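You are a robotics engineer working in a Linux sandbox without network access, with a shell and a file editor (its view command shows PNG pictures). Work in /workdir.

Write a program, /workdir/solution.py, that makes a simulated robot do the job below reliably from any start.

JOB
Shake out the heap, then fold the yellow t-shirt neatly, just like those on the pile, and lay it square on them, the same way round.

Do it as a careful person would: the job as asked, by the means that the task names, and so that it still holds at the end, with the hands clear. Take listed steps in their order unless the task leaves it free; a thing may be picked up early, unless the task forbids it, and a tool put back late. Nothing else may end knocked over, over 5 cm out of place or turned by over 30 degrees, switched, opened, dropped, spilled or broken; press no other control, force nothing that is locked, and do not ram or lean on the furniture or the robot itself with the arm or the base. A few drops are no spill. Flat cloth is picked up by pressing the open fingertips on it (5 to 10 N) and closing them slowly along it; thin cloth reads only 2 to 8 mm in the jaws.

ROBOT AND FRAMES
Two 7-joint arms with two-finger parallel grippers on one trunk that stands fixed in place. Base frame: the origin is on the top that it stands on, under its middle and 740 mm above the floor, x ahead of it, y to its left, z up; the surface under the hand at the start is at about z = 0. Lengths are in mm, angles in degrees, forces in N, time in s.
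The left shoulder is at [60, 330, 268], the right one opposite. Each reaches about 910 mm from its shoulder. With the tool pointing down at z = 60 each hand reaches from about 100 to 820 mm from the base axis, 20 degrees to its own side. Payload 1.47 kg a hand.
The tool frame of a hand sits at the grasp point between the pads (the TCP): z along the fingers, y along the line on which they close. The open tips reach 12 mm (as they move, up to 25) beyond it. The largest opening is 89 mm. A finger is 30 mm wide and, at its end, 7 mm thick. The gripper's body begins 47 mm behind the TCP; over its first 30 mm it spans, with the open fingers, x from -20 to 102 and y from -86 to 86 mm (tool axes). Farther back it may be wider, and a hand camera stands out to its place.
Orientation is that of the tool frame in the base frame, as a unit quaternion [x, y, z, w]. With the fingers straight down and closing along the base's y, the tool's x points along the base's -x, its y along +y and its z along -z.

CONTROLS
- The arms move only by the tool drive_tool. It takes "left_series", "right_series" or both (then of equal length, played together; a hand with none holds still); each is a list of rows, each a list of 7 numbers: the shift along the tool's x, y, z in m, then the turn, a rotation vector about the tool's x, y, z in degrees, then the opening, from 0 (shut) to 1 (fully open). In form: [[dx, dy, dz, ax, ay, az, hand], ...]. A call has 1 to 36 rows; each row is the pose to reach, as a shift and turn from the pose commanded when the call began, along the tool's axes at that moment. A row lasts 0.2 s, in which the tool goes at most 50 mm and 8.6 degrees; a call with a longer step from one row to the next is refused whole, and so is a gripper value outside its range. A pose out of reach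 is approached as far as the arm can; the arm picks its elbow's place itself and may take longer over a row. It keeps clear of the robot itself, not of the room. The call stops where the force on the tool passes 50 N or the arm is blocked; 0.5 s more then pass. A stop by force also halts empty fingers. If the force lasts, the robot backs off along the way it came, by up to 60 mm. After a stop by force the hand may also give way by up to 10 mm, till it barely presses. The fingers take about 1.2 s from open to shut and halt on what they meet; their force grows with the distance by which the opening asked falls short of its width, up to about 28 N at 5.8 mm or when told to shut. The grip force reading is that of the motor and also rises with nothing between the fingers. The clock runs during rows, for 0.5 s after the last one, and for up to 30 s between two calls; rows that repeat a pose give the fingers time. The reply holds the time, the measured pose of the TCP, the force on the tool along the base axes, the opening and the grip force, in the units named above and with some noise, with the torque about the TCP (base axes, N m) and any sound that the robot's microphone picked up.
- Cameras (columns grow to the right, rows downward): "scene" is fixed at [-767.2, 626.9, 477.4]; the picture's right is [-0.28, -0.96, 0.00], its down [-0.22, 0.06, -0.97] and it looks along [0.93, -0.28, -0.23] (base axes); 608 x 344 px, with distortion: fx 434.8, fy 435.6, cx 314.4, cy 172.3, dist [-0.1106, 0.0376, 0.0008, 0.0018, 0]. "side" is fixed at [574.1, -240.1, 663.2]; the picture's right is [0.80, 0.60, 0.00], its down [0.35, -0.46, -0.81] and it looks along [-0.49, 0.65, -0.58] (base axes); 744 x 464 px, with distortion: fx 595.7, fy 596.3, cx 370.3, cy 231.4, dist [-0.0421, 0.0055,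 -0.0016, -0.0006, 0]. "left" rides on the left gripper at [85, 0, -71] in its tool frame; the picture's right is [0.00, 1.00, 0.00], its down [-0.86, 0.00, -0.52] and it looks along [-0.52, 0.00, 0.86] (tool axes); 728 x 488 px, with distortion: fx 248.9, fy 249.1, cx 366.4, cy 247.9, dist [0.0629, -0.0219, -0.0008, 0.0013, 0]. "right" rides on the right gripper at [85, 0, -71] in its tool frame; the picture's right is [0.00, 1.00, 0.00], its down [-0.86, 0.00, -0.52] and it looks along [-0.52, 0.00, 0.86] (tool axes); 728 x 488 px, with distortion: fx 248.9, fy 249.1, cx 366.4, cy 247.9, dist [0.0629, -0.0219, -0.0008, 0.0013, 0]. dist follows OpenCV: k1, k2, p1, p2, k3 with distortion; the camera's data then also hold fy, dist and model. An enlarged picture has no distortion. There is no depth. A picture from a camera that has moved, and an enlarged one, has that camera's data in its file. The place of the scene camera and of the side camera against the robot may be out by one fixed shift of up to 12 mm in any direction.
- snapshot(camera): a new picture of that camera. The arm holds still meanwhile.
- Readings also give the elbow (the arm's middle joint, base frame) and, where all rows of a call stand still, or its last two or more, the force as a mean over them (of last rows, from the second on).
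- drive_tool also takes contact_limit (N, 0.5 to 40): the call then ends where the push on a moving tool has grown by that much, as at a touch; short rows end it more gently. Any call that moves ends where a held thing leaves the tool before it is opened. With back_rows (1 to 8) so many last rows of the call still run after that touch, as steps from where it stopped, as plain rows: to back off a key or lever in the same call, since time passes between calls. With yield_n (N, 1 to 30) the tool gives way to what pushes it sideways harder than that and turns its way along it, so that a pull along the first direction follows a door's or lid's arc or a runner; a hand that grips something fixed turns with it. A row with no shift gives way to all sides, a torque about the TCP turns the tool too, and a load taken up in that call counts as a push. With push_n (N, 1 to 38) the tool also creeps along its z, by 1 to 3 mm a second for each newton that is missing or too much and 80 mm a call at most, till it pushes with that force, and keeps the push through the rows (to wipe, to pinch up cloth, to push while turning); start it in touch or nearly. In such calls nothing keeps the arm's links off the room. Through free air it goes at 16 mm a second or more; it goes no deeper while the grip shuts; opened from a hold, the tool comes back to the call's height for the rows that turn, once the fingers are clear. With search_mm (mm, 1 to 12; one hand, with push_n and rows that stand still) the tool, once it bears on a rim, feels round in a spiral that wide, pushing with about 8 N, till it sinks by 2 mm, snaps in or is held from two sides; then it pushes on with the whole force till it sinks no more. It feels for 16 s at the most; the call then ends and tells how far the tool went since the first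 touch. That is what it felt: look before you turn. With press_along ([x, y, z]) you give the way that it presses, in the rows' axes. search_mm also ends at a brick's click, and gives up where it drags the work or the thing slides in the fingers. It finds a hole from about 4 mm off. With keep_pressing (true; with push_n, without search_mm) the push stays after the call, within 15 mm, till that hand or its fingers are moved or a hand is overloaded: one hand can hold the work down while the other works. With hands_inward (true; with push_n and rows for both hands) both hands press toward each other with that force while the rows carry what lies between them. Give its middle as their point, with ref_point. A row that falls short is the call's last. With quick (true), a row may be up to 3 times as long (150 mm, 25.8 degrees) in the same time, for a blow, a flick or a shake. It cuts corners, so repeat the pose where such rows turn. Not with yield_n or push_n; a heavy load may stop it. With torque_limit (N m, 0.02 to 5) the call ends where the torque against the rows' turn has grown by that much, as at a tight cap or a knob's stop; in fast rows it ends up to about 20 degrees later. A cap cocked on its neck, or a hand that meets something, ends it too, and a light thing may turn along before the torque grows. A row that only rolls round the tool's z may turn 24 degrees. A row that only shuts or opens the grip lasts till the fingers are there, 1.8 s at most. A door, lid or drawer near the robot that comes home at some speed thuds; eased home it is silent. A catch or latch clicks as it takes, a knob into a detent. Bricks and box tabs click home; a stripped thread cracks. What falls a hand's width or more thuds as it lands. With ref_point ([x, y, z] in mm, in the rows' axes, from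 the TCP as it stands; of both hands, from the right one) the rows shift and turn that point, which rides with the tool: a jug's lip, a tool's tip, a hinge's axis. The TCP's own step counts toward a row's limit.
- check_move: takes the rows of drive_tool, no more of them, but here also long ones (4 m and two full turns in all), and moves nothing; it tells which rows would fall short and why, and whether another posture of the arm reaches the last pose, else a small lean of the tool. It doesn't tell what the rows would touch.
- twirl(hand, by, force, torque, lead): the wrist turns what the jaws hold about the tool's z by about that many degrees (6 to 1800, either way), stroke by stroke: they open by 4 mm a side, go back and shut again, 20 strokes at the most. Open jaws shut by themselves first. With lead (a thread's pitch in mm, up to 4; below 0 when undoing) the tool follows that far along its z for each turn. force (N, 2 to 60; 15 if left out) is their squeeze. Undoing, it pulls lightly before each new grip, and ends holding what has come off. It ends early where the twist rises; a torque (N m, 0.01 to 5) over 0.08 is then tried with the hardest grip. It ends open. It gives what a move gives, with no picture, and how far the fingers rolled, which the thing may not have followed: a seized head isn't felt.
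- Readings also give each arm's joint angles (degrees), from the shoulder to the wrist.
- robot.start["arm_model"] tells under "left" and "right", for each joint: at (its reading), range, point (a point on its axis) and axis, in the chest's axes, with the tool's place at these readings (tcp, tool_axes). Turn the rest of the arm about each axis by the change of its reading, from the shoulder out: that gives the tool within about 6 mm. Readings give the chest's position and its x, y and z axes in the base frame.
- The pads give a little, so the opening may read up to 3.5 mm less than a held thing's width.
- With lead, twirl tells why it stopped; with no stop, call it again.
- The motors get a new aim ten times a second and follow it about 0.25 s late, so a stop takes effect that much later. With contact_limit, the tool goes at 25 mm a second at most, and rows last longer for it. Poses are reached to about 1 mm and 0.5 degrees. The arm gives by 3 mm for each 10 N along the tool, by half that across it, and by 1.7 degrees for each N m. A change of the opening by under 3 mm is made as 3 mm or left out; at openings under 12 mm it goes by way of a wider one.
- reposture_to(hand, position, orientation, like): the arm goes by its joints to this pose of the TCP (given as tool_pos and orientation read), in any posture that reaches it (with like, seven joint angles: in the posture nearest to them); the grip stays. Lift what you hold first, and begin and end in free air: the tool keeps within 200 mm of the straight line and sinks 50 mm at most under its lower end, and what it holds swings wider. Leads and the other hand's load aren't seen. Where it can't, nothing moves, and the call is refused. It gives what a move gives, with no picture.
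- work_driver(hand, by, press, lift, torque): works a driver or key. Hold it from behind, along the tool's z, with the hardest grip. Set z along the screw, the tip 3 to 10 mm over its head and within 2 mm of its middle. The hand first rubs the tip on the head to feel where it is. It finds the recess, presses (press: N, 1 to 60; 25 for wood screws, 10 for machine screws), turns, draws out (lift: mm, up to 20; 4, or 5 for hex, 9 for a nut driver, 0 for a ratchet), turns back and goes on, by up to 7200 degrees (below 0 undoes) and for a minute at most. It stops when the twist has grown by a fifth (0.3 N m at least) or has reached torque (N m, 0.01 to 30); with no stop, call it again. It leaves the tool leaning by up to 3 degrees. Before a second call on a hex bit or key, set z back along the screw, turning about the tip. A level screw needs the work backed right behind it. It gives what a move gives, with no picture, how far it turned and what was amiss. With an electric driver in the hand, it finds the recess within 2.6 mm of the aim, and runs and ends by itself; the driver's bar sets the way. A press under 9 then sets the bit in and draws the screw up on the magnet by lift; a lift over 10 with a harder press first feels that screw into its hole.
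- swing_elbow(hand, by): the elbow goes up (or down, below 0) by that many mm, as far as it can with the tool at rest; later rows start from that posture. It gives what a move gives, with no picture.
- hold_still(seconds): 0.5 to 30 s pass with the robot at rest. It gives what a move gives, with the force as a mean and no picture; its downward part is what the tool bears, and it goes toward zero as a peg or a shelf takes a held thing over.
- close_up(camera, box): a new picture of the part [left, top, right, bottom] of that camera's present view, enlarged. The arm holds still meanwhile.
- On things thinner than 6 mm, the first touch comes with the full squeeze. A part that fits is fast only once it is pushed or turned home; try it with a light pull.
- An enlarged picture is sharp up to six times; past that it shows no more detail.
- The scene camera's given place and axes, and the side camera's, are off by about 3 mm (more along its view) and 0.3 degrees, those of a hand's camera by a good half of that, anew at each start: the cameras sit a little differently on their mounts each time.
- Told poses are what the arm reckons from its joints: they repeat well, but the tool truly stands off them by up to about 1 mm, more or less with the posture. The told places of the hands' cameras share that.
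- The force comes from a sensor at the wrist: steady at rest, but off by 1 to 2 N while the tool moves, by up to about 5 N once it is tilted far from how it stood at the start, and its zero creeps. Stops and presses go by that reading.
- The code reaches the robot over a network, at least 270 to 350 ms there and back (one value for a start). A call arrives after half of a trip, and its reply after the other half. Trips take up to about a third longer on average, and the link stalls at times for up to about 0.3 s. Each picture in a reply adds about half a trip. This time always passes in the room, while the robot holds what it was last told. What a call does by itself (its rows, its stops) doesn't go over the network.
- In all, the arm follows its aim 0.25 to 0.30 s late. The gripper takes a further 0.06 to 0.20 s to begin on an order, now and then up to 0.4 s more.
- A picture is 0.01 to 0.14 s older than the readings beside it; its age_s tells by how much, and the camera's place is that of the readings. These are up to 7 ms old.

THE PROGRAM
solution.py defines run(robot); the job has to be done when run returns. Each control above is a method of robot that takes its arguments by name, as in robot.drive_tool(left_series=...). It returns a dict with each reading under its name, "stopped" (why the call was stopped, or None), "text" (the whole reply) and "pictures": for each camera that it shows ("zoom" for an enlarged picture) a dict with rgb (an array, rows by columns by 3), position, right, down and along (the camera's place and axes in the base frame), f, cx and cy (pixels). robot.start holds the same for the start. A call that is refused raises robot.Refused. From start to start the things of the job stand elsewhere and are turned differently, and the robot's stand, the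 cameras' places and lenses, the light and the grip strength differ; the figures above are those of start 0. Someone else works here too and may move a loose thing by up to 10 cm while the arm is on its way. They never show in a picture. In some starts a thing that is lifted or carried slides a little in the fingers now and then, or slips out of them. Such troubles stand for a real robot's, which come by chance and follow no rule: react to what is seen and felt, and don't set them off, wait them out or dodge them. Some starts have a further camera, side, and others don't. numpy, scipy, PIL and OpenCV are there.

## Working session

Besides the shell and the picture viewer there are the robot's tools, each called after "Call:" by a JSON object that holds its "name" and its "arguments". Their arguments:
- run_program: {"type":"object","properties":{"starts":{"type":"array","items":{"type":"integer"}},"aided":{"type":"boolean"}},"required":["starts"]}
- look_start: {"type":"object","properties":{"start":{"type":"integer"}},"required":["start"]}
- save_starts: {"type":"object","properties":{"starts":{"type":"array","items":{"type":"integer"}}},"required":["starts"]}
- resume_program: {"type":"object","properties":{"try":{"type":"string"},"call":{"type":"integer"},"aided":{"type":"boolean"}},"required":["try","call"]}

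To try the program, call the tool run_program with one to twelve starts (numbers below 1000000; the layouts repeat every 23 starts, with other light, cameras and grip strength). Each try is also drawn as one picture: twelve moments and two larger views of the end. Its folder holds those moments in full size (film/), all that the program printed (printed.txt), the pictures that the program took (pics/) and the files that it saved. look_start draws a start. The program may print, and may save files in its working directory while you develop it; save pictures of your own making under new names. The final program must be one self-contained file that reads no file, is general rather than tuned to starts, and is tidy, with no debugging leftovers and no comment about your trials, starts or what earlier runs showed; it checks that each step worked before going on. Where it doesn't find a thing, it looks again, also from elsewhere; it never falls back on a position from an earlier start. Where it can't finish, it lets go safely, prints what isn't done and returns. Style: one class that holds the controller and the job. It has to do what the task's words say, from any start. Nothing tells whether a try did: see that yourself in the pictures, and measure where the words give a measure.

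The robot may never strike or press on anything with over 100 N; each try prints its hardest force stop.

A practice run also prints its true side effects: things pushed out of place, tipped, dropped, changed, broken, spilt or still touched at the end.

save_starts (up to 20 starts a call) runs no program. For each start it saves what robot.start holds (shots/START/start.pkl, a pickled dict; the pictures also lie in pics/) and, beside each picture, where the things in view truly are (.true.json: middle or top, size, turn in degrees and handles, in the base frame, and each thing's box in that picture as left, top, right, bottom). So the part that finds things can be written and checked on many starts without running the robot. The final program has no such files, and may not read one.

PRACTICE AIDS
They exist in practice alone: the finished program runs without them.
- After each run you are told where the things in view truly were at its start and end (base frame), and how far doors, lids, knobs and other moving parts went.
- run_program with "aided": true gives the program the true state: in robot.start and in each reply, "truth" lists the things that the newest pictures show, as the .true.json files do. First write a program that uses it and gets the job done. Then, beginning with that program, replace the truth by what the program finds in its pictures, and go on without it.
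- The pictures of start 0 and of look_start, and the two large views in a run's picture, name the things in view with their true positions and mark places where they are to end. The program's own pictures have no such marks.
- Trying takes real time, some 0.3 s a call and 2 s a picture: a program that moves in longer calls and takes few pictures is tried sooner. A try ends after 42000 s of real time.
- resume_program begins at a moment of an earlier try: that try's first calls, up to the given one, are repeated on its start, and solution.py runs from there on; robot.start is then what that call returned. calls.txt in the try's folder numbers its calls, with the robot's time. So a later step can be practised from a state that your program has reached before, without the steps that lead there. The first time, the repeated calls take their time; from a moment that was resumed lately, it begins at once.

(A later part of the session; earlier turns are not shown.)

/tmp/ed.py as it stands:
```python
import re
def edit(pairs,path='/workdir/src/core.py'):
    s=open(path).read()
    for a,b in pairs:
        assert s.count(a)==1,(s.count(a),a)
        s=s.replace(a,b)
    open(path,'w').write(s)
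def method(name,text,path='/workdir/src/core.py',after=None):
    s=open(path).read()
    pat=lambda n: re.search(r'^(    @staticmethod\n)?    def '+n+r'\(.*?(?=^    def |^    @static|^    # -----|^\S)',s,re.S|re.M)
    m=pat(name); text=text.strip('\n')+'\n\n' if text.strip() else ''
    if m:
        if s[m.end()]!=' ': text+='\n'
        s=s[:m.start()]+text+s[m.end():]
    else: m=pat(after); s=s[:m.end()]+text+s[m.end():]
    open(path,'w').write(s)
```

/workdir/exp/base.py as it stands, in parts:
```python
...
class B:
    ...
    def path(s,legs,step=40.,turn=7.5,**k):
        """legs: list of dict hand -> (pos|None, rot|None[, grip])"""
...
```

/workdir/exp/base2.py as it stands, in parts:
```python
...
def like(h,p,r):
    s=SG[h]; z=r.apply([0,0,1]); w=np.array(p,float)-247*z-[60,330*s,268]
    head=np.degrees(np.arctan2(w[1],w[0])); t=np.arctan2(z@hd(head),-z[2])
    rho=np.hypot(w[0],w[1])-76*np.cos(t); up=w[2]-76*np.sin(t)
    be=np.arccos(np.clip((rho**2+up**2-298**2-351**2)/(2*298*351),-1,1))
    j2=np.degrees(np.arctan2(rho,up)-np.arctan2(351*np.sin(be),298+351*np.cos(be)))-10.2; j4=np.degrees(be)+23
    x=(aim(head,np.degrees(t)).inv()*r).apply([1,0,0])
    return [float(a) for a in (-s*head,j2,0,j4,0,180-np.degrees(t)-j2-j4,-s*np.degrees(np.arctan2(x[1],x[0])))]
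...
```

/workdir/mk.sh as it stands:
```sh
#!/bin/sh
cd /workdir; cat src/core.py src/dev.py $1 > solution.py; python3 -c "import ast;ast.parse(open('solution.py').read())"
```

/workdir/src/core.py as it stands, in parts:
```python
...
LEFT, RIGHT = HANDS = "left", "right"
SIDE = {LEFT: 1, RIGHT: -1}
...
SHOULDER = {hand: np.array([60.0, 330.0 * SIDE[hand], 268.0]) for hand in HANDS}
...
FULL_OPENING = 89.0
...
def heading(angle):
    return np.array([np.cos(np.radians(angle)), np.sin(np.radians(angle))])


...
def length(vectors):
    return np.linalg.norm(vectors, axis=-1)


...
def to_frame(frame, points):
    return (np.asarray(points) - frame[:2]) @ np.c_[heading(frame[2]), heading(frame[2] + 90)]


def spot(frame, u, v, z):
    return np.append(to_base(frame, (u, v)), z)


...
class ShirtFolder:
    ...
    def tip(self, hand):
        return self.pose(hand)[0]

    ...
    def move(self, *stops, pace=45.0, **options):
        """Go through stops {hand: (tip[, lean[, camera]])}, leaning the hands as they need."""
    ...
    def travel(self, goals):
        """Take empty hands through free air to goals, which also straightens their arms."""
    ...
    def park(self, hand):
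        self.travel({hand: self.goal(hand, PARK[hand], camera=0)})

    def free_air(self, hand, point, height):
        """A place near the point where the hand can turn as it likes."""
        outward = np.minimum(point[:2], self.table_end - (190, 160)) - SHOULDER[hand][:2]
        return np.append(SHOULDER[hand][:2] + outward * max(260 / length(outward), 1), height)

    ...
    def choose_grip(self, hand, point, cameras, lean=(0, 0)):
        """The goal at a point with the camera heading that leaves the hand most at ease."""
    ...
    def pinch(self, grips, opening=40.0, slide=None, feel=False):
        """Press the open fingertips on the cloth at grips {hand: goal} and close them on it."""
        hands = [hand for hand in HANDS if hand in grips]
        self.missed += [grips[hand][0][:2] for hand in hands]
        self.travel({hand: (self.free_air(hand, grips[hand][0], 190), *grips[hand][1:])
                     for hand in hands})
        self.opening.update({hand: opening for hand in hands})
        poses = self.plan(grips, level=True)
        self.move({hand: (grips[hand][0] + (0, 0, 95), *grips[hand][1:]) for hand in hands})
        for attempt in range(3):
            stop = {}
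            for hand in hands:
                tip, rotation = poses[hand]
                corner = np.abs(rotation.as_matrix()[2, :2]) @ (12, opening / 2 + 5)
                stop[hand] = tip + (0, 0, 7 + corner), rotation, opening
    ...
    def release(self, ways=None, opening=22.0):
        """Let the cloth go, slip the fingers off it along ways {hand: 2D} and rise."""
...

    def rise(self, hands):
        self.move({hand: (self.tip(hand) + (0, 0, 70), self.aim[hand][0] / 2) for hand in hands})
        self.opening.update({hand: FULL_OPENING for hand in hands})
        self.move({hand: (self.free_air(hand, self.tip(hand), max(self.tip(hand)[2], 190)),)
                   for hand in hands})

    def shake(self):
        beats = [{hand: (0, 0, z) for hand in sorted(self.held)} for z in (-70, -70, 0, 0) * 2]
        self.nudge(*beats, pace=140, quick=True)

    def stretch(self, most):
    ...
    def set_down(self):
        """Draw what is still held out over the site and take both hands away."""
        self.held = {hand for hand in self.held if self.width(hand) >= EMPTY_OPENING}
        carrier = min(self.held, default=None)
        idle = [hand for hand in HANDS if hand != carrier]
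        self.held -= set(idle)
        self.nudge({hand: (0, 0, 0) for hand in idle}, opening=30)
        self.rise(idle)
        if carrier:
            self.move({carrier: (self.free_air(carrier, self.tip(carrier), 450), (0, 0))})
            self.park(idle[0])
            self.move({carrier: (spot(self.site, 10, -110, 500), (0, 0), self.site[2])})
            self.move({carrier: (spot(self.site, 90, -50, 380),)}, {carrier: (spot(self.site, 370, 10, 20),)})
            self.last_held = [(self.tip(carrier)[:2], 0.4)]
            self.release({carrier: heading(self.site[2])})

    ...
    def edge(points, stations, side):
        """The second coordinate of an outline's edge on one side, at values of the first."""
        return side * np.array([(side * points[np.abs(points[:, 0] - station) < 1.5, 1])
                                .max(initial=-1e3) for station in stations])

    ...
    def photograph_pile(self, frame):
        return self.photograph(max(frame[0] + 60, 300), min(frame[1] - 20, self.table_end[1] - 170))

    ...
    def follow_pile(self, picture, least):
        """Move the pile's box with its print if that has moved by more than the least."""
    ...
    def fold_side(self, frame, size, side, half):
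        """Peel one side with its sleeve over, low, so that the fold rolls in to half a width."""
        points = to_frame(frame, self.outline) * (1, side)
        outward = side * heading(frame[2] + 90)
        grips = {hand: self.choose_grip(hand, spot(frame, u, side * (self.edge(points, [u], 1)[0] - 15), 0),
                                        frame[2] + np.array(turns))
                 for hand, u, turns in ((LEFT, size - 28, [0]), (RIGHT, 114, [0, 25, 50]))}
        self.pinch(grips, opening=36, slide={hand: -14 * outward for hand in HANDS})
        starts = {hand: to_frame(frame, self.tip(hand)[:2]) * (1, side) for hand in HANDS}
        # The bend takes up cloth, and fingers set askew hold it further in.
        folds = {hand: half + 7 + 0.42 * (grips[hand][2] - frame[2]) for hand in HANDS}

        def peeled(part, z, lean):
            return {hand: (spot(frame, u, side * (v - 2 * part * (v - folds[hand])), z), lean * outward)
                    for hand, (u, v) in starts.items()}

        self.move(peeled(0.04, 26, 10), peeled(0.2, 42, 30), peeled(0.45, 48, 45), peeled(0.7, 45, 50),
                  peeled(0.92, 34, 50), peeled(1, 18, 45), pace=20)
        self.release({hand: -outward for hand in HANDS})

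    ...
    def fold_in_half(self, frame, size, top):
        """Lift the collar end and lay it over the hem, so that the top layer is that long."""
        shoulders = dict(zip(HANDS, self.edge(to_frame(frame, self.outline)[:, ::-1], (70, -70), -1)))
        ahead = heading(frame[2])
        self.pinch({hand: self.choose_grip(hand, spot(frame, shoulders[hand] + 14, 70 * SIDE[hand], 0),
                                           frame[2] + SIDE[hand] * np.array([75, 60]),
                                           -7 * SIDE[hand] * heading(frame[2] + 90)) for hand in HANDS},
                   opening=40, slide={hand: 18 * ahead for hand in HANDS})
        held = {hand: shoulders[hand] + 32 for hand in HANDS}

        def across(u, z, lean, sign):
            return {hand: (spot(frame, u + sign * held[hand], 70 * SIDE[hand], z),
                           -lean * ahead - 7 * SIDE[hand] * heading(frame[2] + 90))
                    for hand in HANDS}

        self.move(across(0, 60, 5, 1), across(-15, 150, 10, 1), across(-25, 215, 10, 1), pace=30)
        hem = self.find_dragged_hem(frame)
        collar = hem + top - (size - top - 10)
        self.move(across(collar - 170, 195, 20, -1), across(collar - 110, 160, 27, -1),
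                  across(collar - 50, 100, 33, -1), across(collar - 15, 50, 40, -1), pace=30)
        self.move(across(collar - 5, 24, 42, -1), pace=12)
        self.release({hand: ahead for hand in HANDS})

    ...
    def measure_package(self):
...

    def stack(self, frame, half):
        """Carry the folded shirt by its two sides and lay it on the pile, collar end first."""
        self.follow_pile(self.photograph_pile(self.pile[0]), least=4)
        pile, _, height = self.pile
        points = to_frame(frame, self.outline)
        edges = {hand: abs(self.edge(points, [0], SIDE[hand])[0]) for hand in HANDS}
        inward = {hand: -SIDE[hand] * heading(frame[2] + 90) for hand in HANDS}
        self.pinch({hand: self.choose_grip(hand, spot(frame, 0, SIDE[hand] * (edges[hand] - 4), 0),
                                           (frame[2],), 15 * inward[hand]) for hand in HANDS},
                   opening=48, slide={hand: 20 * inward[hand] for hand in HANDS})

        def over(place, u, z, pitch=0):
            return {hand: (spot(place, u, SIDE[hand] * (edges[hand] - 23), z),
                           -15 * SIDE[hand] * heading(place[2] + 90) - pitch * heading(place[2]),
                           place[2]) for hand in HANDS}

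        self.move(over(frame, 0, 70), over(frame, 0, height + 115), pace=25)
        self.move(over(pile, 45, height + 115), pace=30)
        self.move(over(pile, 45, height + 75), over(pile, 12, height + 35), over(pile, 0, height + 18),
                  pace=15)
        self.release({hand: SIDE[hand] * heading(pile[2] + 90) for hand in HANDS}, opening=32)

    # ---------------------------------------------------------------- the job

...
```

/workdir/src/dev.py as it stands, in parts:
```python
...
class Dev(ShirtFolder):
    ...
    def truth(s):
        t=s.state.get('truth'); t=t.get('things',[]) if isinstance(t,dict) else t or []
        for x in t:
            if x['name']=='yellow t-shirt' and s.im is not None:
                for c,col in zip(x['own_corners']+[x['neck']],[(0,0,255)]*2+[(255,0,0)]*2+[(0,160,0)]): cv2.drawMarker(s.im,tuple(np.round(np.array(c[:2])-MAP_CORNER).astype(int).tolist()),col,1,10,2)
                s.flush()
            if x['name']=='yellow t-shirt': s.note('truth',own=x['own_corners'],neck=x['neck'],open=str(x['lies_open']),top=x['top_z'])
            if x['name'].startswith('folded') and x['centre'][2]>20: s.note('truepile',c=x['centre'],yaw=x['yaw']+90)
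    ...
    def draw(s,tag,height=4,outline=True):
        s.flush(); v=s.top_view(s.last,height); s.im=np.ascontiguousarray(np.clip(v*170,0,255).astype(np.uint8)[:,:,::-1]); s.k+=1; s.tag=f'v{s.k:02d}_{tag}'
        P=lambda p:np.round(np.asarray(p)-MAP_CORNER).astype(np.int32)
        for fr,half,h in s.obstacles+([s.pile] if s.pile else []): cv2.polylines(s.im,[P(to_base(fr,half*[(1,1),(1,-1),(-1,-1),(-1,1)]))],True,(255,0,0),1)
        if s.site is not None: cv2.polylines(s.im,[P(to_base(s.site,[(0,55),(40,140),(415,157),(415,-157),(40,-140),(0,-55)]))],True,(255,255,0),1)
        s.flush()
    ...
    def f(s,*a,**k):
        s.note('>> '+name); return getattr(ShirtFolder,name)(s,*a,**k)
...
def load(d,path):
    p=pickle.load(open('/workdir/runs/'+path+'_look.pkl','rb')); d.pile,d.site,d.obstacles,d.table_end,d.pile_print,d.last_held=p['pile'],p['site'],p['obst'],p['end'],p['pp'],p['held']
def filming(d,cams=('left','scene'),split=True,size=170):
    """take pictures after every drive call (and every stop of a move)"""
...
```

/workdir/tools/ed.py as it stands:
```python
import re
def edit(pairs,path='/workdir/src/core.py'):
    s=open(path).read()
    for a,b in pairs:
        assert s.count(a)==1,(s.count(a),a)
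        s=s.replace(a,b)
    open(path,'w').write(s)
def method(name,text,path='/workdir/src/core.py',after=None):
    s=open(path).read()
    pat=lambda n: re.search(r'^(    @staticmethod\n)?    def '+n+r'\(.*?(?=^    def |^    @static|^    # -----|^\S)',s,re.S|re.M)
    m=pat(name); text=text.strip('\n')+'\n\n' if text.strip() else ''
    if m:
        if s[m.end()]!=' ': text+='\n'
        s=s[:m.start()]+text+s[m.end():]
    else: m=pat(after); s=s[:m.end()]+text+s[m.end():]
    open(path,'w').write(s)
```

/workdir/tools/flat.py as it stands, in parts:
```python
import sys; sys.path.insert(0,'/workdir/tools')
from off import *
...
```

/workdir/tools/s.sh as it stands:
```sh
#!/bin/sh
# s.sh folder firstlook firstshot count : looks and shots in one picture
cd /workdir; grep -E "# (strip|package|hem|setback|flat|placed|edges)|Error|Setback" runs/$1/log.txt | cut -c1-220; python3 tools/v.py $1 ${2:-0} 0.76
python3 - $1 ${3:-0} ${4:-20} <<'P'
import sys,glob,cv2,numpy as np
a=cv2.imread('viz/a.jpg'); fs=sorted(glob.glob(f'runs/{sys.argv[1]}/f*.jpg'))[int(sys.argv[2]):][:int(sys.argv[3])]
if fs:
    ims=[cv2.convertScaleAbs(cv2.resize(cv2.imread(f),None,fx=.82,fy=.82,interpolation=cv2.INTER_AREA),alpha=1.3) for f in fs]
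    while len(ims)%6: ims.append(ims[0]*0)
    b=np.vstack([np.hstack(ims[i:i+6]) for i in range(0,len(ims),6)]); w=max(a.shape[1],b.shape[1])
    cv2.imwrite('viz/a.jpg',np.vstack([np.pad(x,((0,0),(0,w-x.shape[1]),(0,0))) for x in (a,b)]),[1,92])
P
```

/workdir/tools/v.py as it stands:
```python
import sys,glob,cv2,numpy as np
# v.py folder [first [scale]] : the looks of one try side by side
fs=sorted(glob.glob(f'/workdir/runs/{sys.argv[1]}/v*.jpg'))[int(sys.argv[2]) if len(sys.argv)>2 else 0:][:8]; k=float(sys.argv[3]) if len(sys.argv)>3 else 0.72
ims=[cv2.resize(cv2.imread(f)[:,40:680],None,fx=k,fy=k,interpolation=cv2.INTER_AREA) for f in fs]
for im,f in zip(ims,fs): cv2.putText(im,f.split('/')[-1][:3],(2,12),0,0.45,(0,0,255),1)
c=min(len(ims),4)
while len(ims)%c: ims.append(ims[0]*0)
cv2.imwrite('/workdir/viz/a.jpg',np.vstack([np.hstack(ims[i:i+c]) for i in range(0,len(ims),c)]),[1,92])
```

Call:
{"name": "resume_program", "arguments": {"try": "029_start6", "call": 116}}

```text
start 6: the program ran to its end; ended at 451 s after 87 calls; force stops 0; side effects: none; picture: runs/034_start6/film.png
truly, at the start (base frame, mm): yellow t-shirt middle [263.0, 307.0, 28.0], its own corners (two of the hem, then the upper outer ends) [[198.0, 317.0, 2.0], [237.0, 234.0, 2.0], [271.0, 211.0, 1.0], [209.0, 383.0, 1.0]], the middle of its top edge [365.0, 298.0, 2.0], 20% lying open; address label middle [495.0, 90.0, 75.0], turned -90.0 degrees; folded yellow t-shirt middle [338.0, 601.0, 31.0], turned -90.0 degrees; label feeder middle [521.0, 90.0, 38.0], turned -90.0 degrees; folded yellow t-shirt middle [343.0, 600.0, 10.0], turned -90.0 degrees; brown carton left top flap middle [382.0, -75.0, 8.0], turned to 0.0 degrees (shut 90.0, open 0.0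); brown carton left wall middle [295.0, -75.0, 8.0], turned to 2.0 degrees (shut 90.0, open 0.0); brown carton front top flap middle [386.0, -105.0, 2.0], turned to 0.0 degrees (shut 90.0, open 0.0); brown carton middle [295.0, -105.0, 2.0], turned -90.0 degrees; brown carton left bottom flap middle [208.0, -75.0, 8.0], turned to 0.0 degrees (shut 90.0, open 0.0); brown carton front bottom flap middle [204.0, -105.0, 2.0], turned to 0.0 degrees (shut 90.0, open 0.0)
truly, at the end (base frame, mm): yellow t-shirt middle [346.0, 610.0, 58.0], its own corners (two of the hem, then the upper outer ends) [[434.0, 669.0, 53.0], [421.0, 546.0, 54.0], [367.0, 572.0, 58.0], [365.0, 682.0, 50.0]], the middle of its top edge [442.0, 600.0, 46.0], 25% lying open; brown carton back top flap middle [386.0, -265.0, 11.0], turned to 0.0 degrees (shut 90.0, open 0.0); brown carton back wall middle [295.0, -265.0, 11.0], turned to 178.0 degrees (shut 90.0, open 0.0); brown carton back bottom flap middle [204.0, -265.0, 11.0], turned to 0.0 degrees (shut 90.0, open 0.0); folded yellow t-shirt middle [335.0, 600.0, 31.0], turned -91.0 degrees; brown carton front top flap middle [386.0, -105.0, 2.0], turned to 0.0 degrees (shut 90.0, open 0.0); brown carton middle [295.0, -105.0, 2.0], turned -90.0 degrees; brown carton left top flap middle [382.0, -75.0, 8.0], turned to 0.0 degrees (shut 90.0, open 0.0); brown carton left wall middle [295.0, -75.0, 8.0], turned to 2.0 degrees (shut 90.0, open 0.0); folded yellow t-shirt middle [340.0, 599.0, 10.0], turned -91.0 degrees; brown carton front bottom flap middle [204.0, -105.0, 2.0], turned to 0.0 degrees (shut 90.0, open 0.0); brown carton left bottom flap middle [208.0, -75.0, 8.0], turned to 0.0 degrees (shut 90.0, open 0.0)
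truly, parts that move: brown carton left top flap turns from 90 (shut) to 0 (open) degrees: 0 at the start, 0 to 0 on the way, 0 at the end; brown carton left wall turns from 90 (shut) to 0 (open) degrees: 2 at the start, 2 to 2 on the way, 2 at the end; brown carton front top flap turns from 90 (shut) to 0 (open) degrees: 0 at the start, 0 to 0 on the way, 0 at the end; brown carton left bottom flap turns from 90 (shut) to 0 (open) degrees: 0 at the start, 0 to 0 on the way, 0 at the end; brown carton front bottom flap turns from 90 (shut) to 0 (open) degrees: 0 at the start, 0 to 0 on the way, 0 at the end; brown carton back top flap turns from 90 (shut) to 0 (open) degrees: 0 at the start, 0 to 0 on the way, 0 at the end; brown carton back wall turns from 90 (shut) to 0 (open) degrees: 178 at the start, 178 to 178 on the way, 178 at the end; brown carton back bottom flap turns from 90 (shut) to 0 (open) degrees: 0 at the start, 0 to 0 on the way, 0 at the end
```

```bash
cd /workdir; tools/s.sh 034_start6 2 0 24
```

```text
[1 297s r1] # flat frame=[224,267,11] length=418.7 size=0.1 hem=0.0 sides=0.1 neck=0.3 collar=0.1 skew=0.4 slope=0.6 sleeves=-0.2
[14 326s r123] # strip low=-2.9 high=433.8 left=[145,193,203,213,158,158,158,158,158,157,157,156] right=[-92,-92,-91,-92,-92,-95,-99,-99,-98,-99,-97,-96]
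[27 355s r232] # strip low=1.3 high=433.4 left=[83,87,89,88,92,95,96,98,100,100,97,99] right=[-92,-91,-91,-92,-92,-95,-99,-99,-97,-98,-97,-96]
[39 375s r350] # hem u=287.8
[58 403s r613] # package frame=[418,309,11] size=[213,200] mark=[404,303,5]
```

View /workdir/viz/a.jpg

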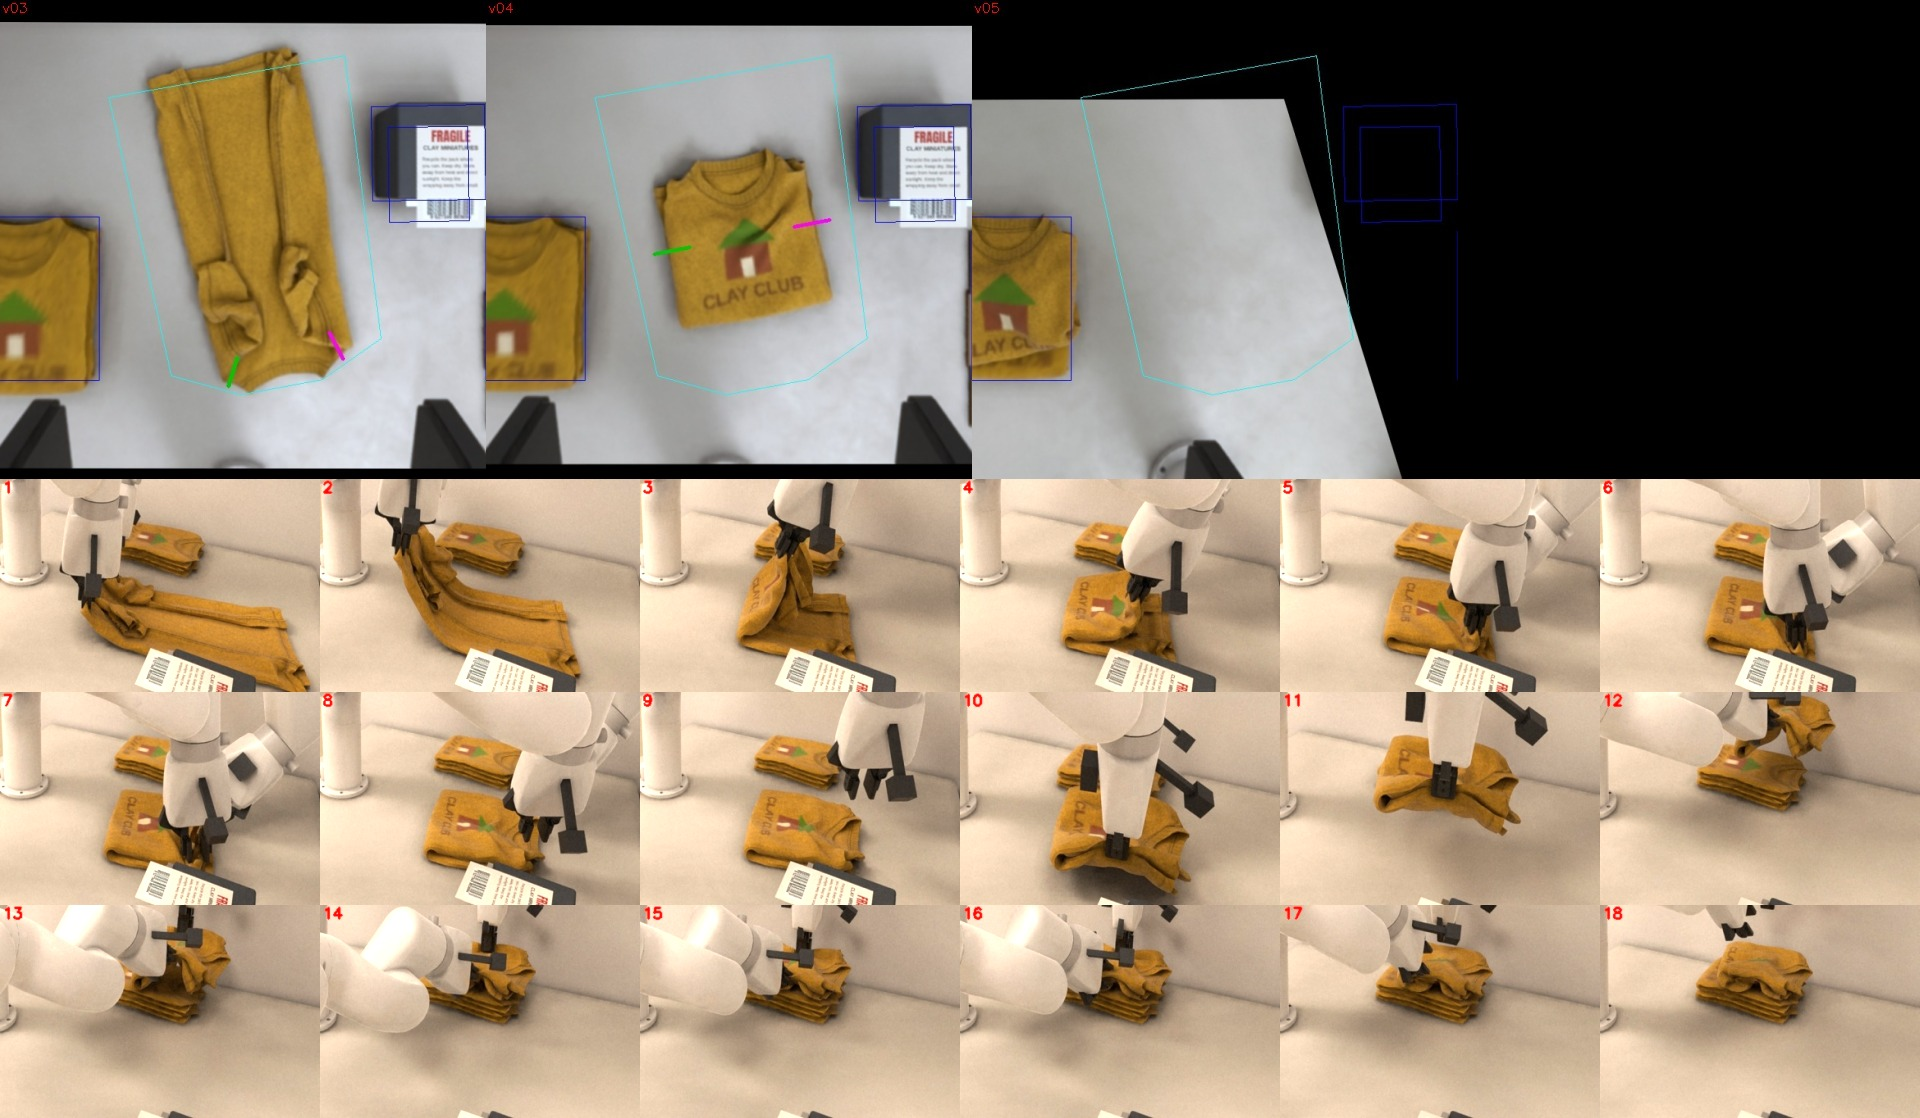

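```bash
cd /workdir; sed -n '/>> stack/,$p' runs/034_start6/log.txt | grep -v shot | cut -c1-150; python3 - <<'E'
import glob,json,cv2,numpy as np
fs=sorted(glob.glob('/workdir/runs/034_start6/pics/*zoom.png'),key=lambda f:int(f.split('/')[-1].split('_')[0]))
sc=[f for f in fs if json.load(open(f[:-3]+'json'))['position'][1]<0]
ims=[cv2.convertScaleAbs(cv2.resize(cv2.imread(f),(608,400)),alpha=1.4) for f in (sc[10],sc[11],sc[12],sc[13],sc[17],fs[-1])]
cv2.imwrite('/workdir/viz/b.jpg',np.vstack([np.hstack(ims[:3]),np.hstack(ims[3:])]))
E
```

```text
[58 403s r613] # >> stack 
[59 406s r615]   l[334,567,380]t12 F1 w88.8 r[350,-300,300]t0 F0 w88.8 [-41,-29,-4,118,6,83,-45] [6,-37,0,134,0,83,6] repos  
[60 406s r616] # pinch g={l:([400,400,0] [3,-15] 11.0) r:([435,217,0] [-3,15] 11.0)}
[61 408s r617]   l[400,400,190]t15 F1 w88.8 r[350,-301,300]t0 F0 w88.8 [-15,-21,-6,141,14,63,-16] [6,-37,0,134,0,83,6] repos  
[62 411s r619]   l[400,400,190]t15 F0 w88.8 r[436,216,190]t15 F0 w88.8 [-15,-21,-6,141,14,63,-16] [46,31,8,81,8,59,38] repos  
[63 414s r622]   l[399,401,95]t15 F0 w47.5 r[435,219,95]t15 F0 w47.3 [-13,-12,-7,149,19,46,-23] [46,36,8,88,9,46,35] drive  
[64 416s r631]   l[400,400,14]t15 F1 w47.5 r[435,217,15]t15 F0 w47.5 [-11,2,-7,151,30,32,-33] [49,42,6,95,6,31,37] drive  
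[65 418s r666]   l[406,379,14]t15 F6 w5.5 r[432,237,13]t15 F2 w5.5 [-9,2,-5,152,31,30,-31] [51,45,6,90,6,32,39] drive push_n 
[66 420s r700]   l[401,381,67]t15 F1 w5.3 r[431,235,68]t15 F0 w5.3 [-10,-8,-6,152,22,40,-22] [47,41,8,85,8,44,37] drive  
[68 422s r741]   l[403,382,152]t15 F1 w5.3 r[431,236,152]t15 F1 w5.3 [-12,-19,-5,145,16,56,-16] [47,35,8,80,8,55,39] drive  
[70 427s r833]   l[383,678,151]t5 F1 w4.8 r[383,529,151]t65 F1 w5.3 [-23,2,-23,125,-3,50,-44] [72,80,-8,34,8,1,68] drive  
[72 429s r872]   l[381,678,111]t5 F1 w4.8 r[381,528,112]t64 F1 w5.3 [-23,6,-23,128,-2,43,-45] [68,89,6,24,2,4,64] drive  
[74 432s r919]   l[348,678,72]t5 F1 w4.8 r[348,531,72]t62 F1 w5.3 [-25,6,-24,135,-1,35,-48] [70,94,13,20,1,5,60] drive  
[76 434s r968]   l[338,679,58]t5 F5 w4.8 r[337,531,60]t59 F5 w5.3 [-26,8,-24,137,0,32,-49] [74,89,-6,28,1,4,76] drive  
[78 437s r1036]   l[339,680,60]t5 F1 w31.9 r[338,531,63]t59 F2 w32.4 [-26,7,-24,137,0,32,-50] [74,89,-6,28,1,4,76] drive  
[80 440s r1082]   l[337,700,99]t30 F1 w31.9 r[336,508,100]t51 F0 w32.4 [-17,-2,-32,145,-57,24,1] [70,69,3,53,0,7,70] drive  
[82 443s r1084]   l[337,700,170]t28 F1 w31.9 r[336,509,170]t50 F0 w32.4 [-15,-13,-31,142,-45,36,-13] [71,62,1,52,0,16,71] drive  
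[84 446s r1087]   l[336,579,192]t11 F8 w87.6 r[339,505,188]t54 F8 w87.1 [-7,-22,-26,139,-23,62,-21] [85,62,-23,54,-6,15,89] drive  
[85 449s r1090]   l[337,576,190]t11 F1 w88.8 r[350,-301,299]t0 F1 w88.8 [-7,-22,-26,140,-23,62,-20] [6,-37,0,134,0,83,6] repos  
[86 451s r1091]   l[335,566,381]t12 F1 w88.8 r[350,-300,299]t0 F1 w88.8 [-41,-29,-4,118,6,82,-45] [6,-37,0,134,0,83,6] repos  
[87 451s r1092] end
```

View /workdir/viz/b.jpg

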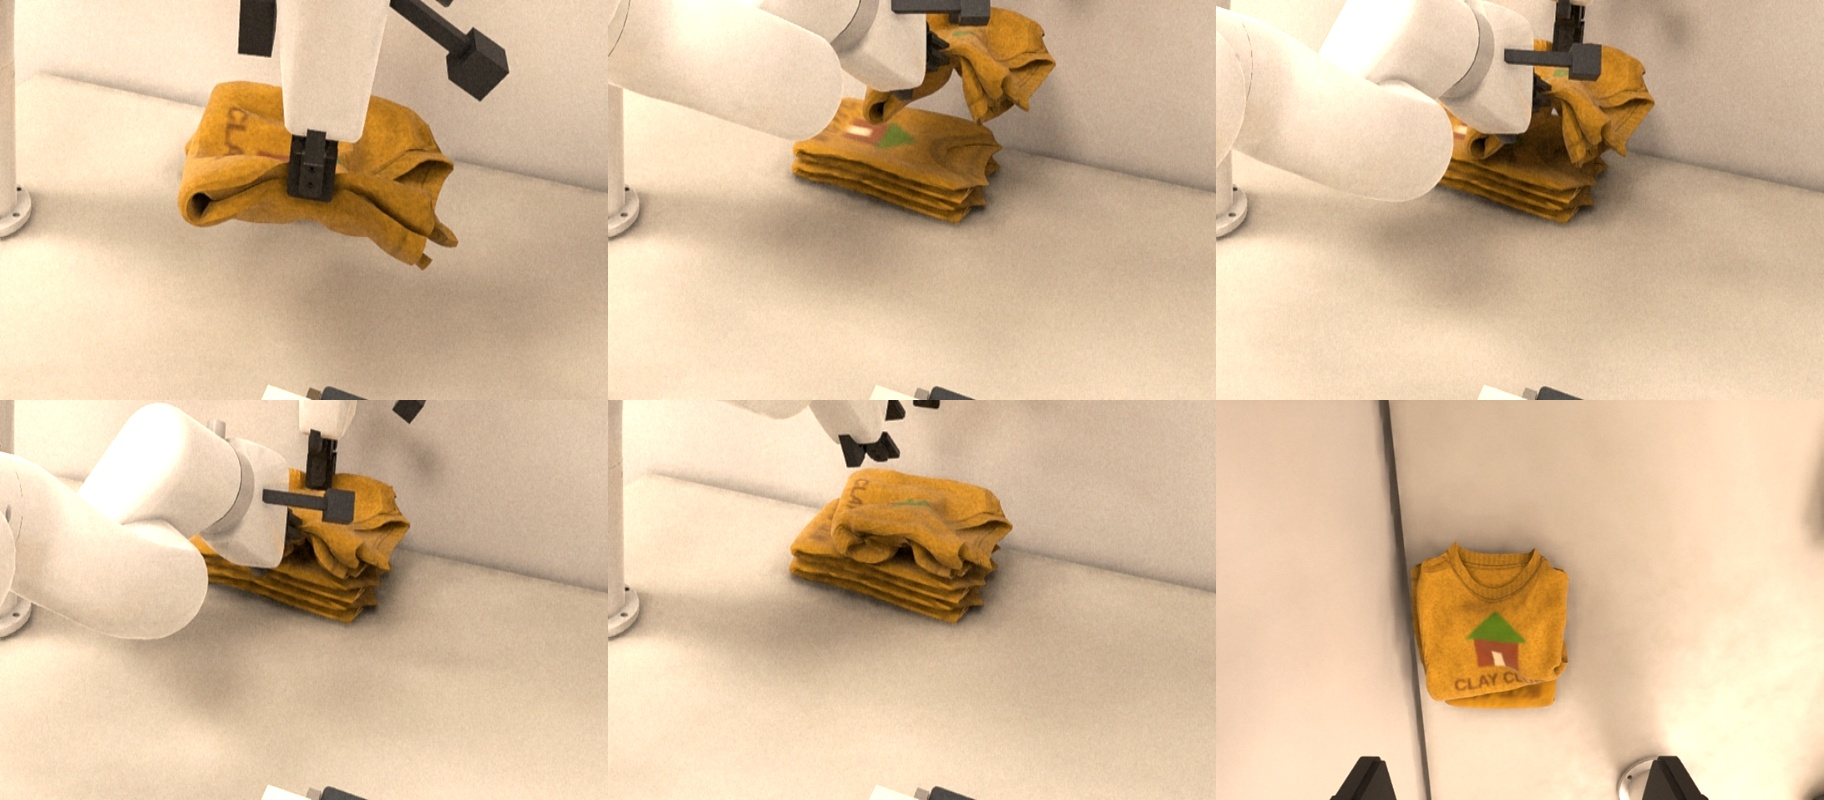

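```bash
cd /workdir; cat > /tmp/e1.py <<'E'
import sys; sys.path.insert(0,'/workdir/tools')
from ed import *
method('rise','''
    def rise(self, hands):
        """Take empty hands up and away from the walls, the right one first."""
        self.move({hand: (self.tip(hand) + (0, 0, 70), self.aim[hand][0] / 2) for hand in hands})
        for hand in sorted(hands, reverse=True):
            self.opening[hand] = FULL_OPENING
            self.move({hand: (self.free_air({hand: self.tip(hand)}, max(self.tip(hand)[2], 190))[hand],)})
            if hand == RIGHT:
                self.park(RIGHT)
''')
method('free_air','''
    def free_air(self, points, height):
        """Places near points {hand: point} where the hands can turn as they like."""
        shift = np.minimum(self.table_end - (190, 160) - np.max([*points.values()], axis=0)[:2], 0)
        ways = {hand: point[:2] + shift - SHOULDER[hand][:2] for hand, point in points.items()}
        return {hand: np.append(SHOULDER[hand][:2] + way * np.clip(length(way), 260, 800) / length(way), height)
                for hand, way in ways.items()}
''')
edit([("""        self.travel({hand: (self.free_air(hand, grips[hand][0], 190), *grips[hand][1:])
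                     for hand in hands})
""","""        starts = self.free_air({hand: grips[hand][0] for hand in hands}, 190)
        self.travel({hand: (starts[hand], *grips[hand][1:]) for hand in hands})
"""),
("""            self.move({carrier: (self.free_air(carrier, self.tip(carrier), 450), (0, 0))})
            self.park(idle[0])
""","""            self.park(idle[0])
            self.move({carrier: (self.free_air({carrier: self.tip(carrier)}, 450)[carrier], (0, 0))})
"""),
("folds = {hand: half + 7 + 0.42 * (grips[hand][2] - frame[2]) for hand in HANDS}","folds = {LEFT: half + 1, RIGHT: half + 9 + 0.45 * (grips[RIGHT][2] - frame[2])}"),
("collar = hem + top - (size - top - 10)","collar = hem + 2 * top - size + 28"),
])
method('stack','''
    def stack(self, frame, half):
        """Carry the folded shirt by its sides, near the fold, and lay it on the pile, collar first."""
        self.follow_pile(self.photograph_pile(self.pile[0]), least=4)
        pile, _, height = self.pile
        station = 68 - half[0]
        points = to_frame(frame, self.outline)
        edges = {hand: abs(self.edge(points, [station], SIDE[hand])[0]) for hand in HANDS}
        inward = {hand: -SIDE[hand] * heading(frame[2] + 90) for hand in HANDS}
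        self.pinch({hand: self.choose_grip(hand, spot(frame, station, SIDE[hand] * (edges[hand] - 4), 0),
                                           (frame[2],), 15 * inward[hand]) for hand in HANDS},
                   opening=48, slide={hand: 20 * inward[hand] for hand in HANDS})

        def over(place, u, z, slack):
            return {hand: (spot(place, station + u, SIDE[hand] * (edges[hand] - 22 - slack), z),
                           -15 * SIDE[hand] * heading(place[2] + 90), place[2]) for hand in HANDS}

        self.move(over(frame, 5, 70, 4), over(frame, 20, height + 150, 6), pace=25)
        self.move(over(pile, 70, height + 150, 6), pace=30)
        self.move(over(pile, 70, height + 110, 6), over(pile, 40, height + 70, 6),
                  over(pile, 10, height + 38, 3), over(pile, 0, height + 20, 0), pace=15)
        self.release({hand: SIDE[hand] * heading(pile[2] + 90) for hand in HANDS}, opening=32)
''')
E
python3 /tmp/e1.py; cat > src/t2.py <<'E'
def script(d):
    load(d,'029_start6/v09'); fr,half,mark=d.measure_package()
    filming(d,cams=('scene',),size=170); d.focus=np.array([380,480,80]); d.stack(fr,half); d.photograph_pile(d.pile[0]); d.draw('end',50,False); d.truth()
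E
./mk.sh src/t2.py; sed -n '1,3p;170,176p' runs/034_start6/calls.txt; wc -l runs/034_start6/calls.txt
```

```text
1 3.6 s reposture_to
2 6.6 s drive_tool
3 10.8 s reposture_to
170 395.4 s close_up
171 397.4 s drive_tool
172 400.7 s reposture_to
173 403.0 s reposture_to
174 403.4 s close_up
175 405.9 s reposture_to
176 406.2 s close_up
203 runs/034_start6/calls.txt
```

```bash
cd /workdir && ls && wc -l src/*.py && cat mk.sh && cat src/t2.py && cat src/dev.py
```

```text
exp
mk.sh
pics
runs
shots
solution.py
src
start0
tools
viz
 1041 src/core.py
  113 src/dev.py
    2 src/t0.py
    8 src/t1.py
    3 src/t2.py
 1167 total
#!/bin/sh
cd /workdir; cat src/core.py src/dev.py $1 > solution.py; python3 -c "import ast;ast.parse(open('solution.py').read())"
def script(d):
    load(d,'029_start6/v09'); fr,half,mark=d.measure_package()
    filming(d,cams=('scene',),size=170); d.focus=np.array([380,480,80]); d.stack(fr,half); d.photograph_pile(d.pile[0]); d.draw('end',50,False); d.truth()


# ------------------------------------------------------------------ development wrapper
import time, os, traceback, pickle
def fmt(v):
    if isinstance(v,(tuple,list)) and any(isinstance(a,np.ndarray) for a in v): return '('+' '.join(fmt(a) for a in v)+')'
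    if isinstance(v,dict): return '{'+' '.join(f'{k[0] if k in HANDS else k}:{fmt(a)}' for k,a in v.items())+'}'
    try:
        a=np.array(v,float); return str(np.round(a).astype(int).tolist()).replace(' ','') if a.ndim else f'{float(a):.1f}'
    except Exception: return str(v)
class Dev(ShirtFolder):
    def __init__(s,robot):
        s.t0=time.time(); s.n=0; s.k=0; s.f=open('log.txt','w'); s.im=None; super().__init__(robot)
    def out(s,t): s.f.write(f"[{s.n} {s.state['time_s']:.0f}s r{time.time()-s.t0:.0f}] {t}\n"); s.f.flush()
    def note(s,what,**v):
        if what=='corners':
            if s.im is not None:
                P=lambda p:tuple(np.round(np.asarray(p[:2])-MAP_CORNER).astype(int).tolist())
                for q in s.outline[v['stitching']>0.04]: cv2.circle(s.im,P(q),2,(255,0,255),-1)
                for c in v['corners']: cv2.circle(s.im,P(c.point),int(2+16*c.chance),(0,0,0) if c.held else (255,255,255),2)
                s.flush()
            return s.out('# corners '+' '.join(f"{fmt(c.point)}{c.chance:.2f}{'*'*c.held}" for c in v['corners'] if c.chance>.1)+f" hem={v['hem']}")
        s.out('# '+what+' '+' '.join(f'{k}={fmt(a)}' for k,a in v.items()))
    def call(s,control,**a):
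        s.n+=1
        try: r=super().call(control,**a)
        except s.Setback as e: s.show(control+' !! '+str(e)); raise
        if control not in('close_up','snapshot'):
            extra=' '.join(k for k in a if k in('quick','push_n','contact_limit'))
            txt=' | '.join(l[:160] for l in r['text'].split('\n') if 'reach' in l[:150] or 'sound' in l[:30] or 'heard' in l[:60])
            s.show(control[:5]+' '+extra+' '+(r.get('stopped') or '')[:90]+txt)
        return r
    def show(s,t):
        st=s.state
        s.out('  '+' '.join(f"{h[0]}{fmt(s.tip(h))}t{np.degrees(np.arccos(min(1,-s.pose(h)[1].apply([0,0,1])[2]))):.0f} F{length(st[h+'_contact_force']):.0f} w{s.width(h)}" for h in HANDS)+' '+' '.join(fmt(st[h+'_joint angles']) for h in HANDS)+' '+t)
    def truth(s):
        t=s.state.get('truth'); t=t.get('things',[]) if isinstance(t,dict) else t or []
        for x in t:
            if x['name']=='yellow t-shirt' and s.im is not None:
                for c,col in zip(x['own_corners']+[x['neck']],[(0,0,255)]*2+[(255,0,0)]*2+[(0,160,0)]): cv2.drawMarker(s.im,tuple(np.round(np.array(c[:2])-MAP_CORNER).astype(int).tolist()),col,1,10,2)
                s.flush()
            if x['name']=='yellow t-shirt': s.note('truth',own=x['own_corners'],neck=x['neck'],open=str(x['lies_open']),top=x['top_z'])
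            if x['name'].startswith('folded') and x['centre'][2]>20: s.note('truepile',c=x['centre'],yaw=x['yaw']+90)
    def photograph(s,*a,**k):
        p=super().photograph(*a,**k); s.last=p; return p
    def draw(s,tag,height=4,outline=True):
        s.flush(); v=s.top_view(s.last,height); s.im=np.ascontiguousarray(np.clip(v*170,0,255).astype(np.uint8)[:,:,::-1]); s.k+=1; s.tag=f'v{s.k:02d}_{tag}'
        P=lambda p:np.round(np.asarray(p)-MAP_CORNER).astype(np.int32)
        for fr,half,h in s.obstacles+([s.pile] if s.pile else []): cv2.polylines(s.im,[P(to_base(fr,half*[(1,1),(1,-1),(-1,-1),(-1,1)]))],True,(255,0,0),1)
        if s.site is not None: cv2.polylines(s.im,[P(to_base(s.site,[(0,55),(40,140),(415,157),(415,-157),(40,-140),(0,-55)]))],True,(255,255,0),1)
        s.flush()
    def flush(s):
        if s.im is None: return
        y=int(s.table_end[1]) if np.isfinite(s.table_end[1]) else 730
        im=np.ascontiguousarray(s.im[max(y-780+400,0):y+350,100:730].transpose(1,0,2)[::-1,::-1]); cv2.imwrite(s.tag+'.jpg',im,[1,92])
    def look(s,*a,**k):
        p=super().look(*a,**k); s.draw('look',*a,**k); s.note('look '+s.tag,area=s.shirt.sum()/1000,print=s.shirt_print); s.truth()
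        pickle.dump({k:v for k,v in p.items() if k!='balanced'}|{'pile':s.pile,'site':s.site,'obst':s.obstacles,'end':s.table_end,'pp':s.pile_print,'held':s.last_held},open(s.tag+'.pkl','wb')); return p
    def pinch(s,grips,*a,**k):
        s.note('pinch',g=grips)
        if s.im is not None:
            for h,g in grips.items():
                c=g[0][:2]-MAP_CORNER; d=heading(g[2]+90)*k.get('opening',40)/2
                cv2.line(s.im,tuple(np.round(c-d).astype(int).tolist()),tuple(np.round(c+d).astype(int).tolist()),(0,200,0) if h==LEFT else (255,0,255),3)
            s.flush()
        return super().pinch(grips,*a,**k)
    def recover(s,e): s.note('setback '+str(e)); return super().recover(e)
    def survey(s):
        super().survey(); s.note('survey',end=s.table_end,pile=s.pile,mark=s.pile_print,site=s.site,obst=' '.join(fmt(o) for o in s.obstacles)); s.truth(); s.draw('pile',s.pile[2])
def _wrap(name):
    def f(s,*a,**k):
        s.note('>> '+name); return getattr(ShirtFolder,name)(s,*a,**k)
    setattr(Dev,name,f)
for _n in dir(ShirtFolder):
    if _n.startswith(('shake_','turn_','fold_','set_','stack','carry','mend')): _wrap(_n)
def variant(tag):
    for k in range(50):
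        try: os.mkdir(f'/workdir/exp/claims/{tag}_{k}'); return k
        except FileExistsError: pass
def script(d): d.run()
def run(robot):
    d=Dev(robot)
    try: script(d)
    except Exception: d.out(traceback.format_exc()); print(traceback.format_exc().strip().split('\n')[-1][-80:])
    d.out('end')
def load(d,path):
    p=pickle.load(open('/workdir/runs/'+path+'_look.pkl','rb')); d.pile,d.site,d.obstacles,d.table_end,d.pile_print,d.last_held=p['pile'],p['site'],p['obst'],p['end'],p['pp'],p['held']
def filming(d,cams=('left','scene'),split=True,size=170):
    """take pictures after every drive call (and every stop of a move)"""
    call,move=d.call,d.move; d.shots=0; d.film=True
    def shoot():
        d.shots+=1; c=(d.tip(RIGHT)+d.tip(LEFT))/2 if d.focus is None else d.focus; ims=[]
        for cam in cams:
            if cam in HANDS: p=call('close_up',camera=cam,box=[114,60,614,394])['pictures']['zoom']
            else:
                q=d.robot.start['pictures'].get(cam) if not hasattr(d,'cams') else d.cams.get(cam)
                if q is None: d.cams=getattr(d,'cams',{}); q=d.cams[cam]=call('snapshot',camera=cam)['pictures'][cam]
                r=np.array([q['right'],q['down'],q['along']])@(np.array(c)-q['position']); x,y=q['cx']+q['f']*r[0]/r[2],q['cy']+q['f']*r[1]/r[2]; h=q['f']*size/r[2]; H,W=q['rgb'].shape[:2]
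                x=np.clip(x,1.5*h,W-1.5*h); y=np.clip(y,h,H-h)
                p=call('close_up',camera=cam,box=[int(max(x-1.5*h,0)),int(max(y-h,0)),int(min(x+1.5*h,W)),int(min(y+h,H))])['pictures']['zoom']
            ims.append(cv2.resize(p['rgb'][:,:,::-1],(390,260),interpolation=cv2.INTER_AREA))
        im=np.ascontiguousarray(np.vstack(ims)); cv2.putText(im,str(d.shots),(3,16),0,0.6,(0,0,255),2); cv2.imwrite(f'f{d.shots:02d}.jpg',im); d.note(f'shot {d.shots}')
    def call2(control,**a):
        r=call(control,**a)
        if control=='drive_tool' and d.film and min(d.tip(h)[2] for h in HANDS)<185 and (d.held or d.washeld): shoot()
        d.washeld=3 if d.held else max(d.washeld-1,0)
        return r
    def move2(*stops,**k):
        if split and d.film and d.held:
            for s in stops: r=move(s,**k)
            return r
        return move(*stops,**k)
    d.call,d.move,d.washeld,d.focus=call2,move2,0,None
```

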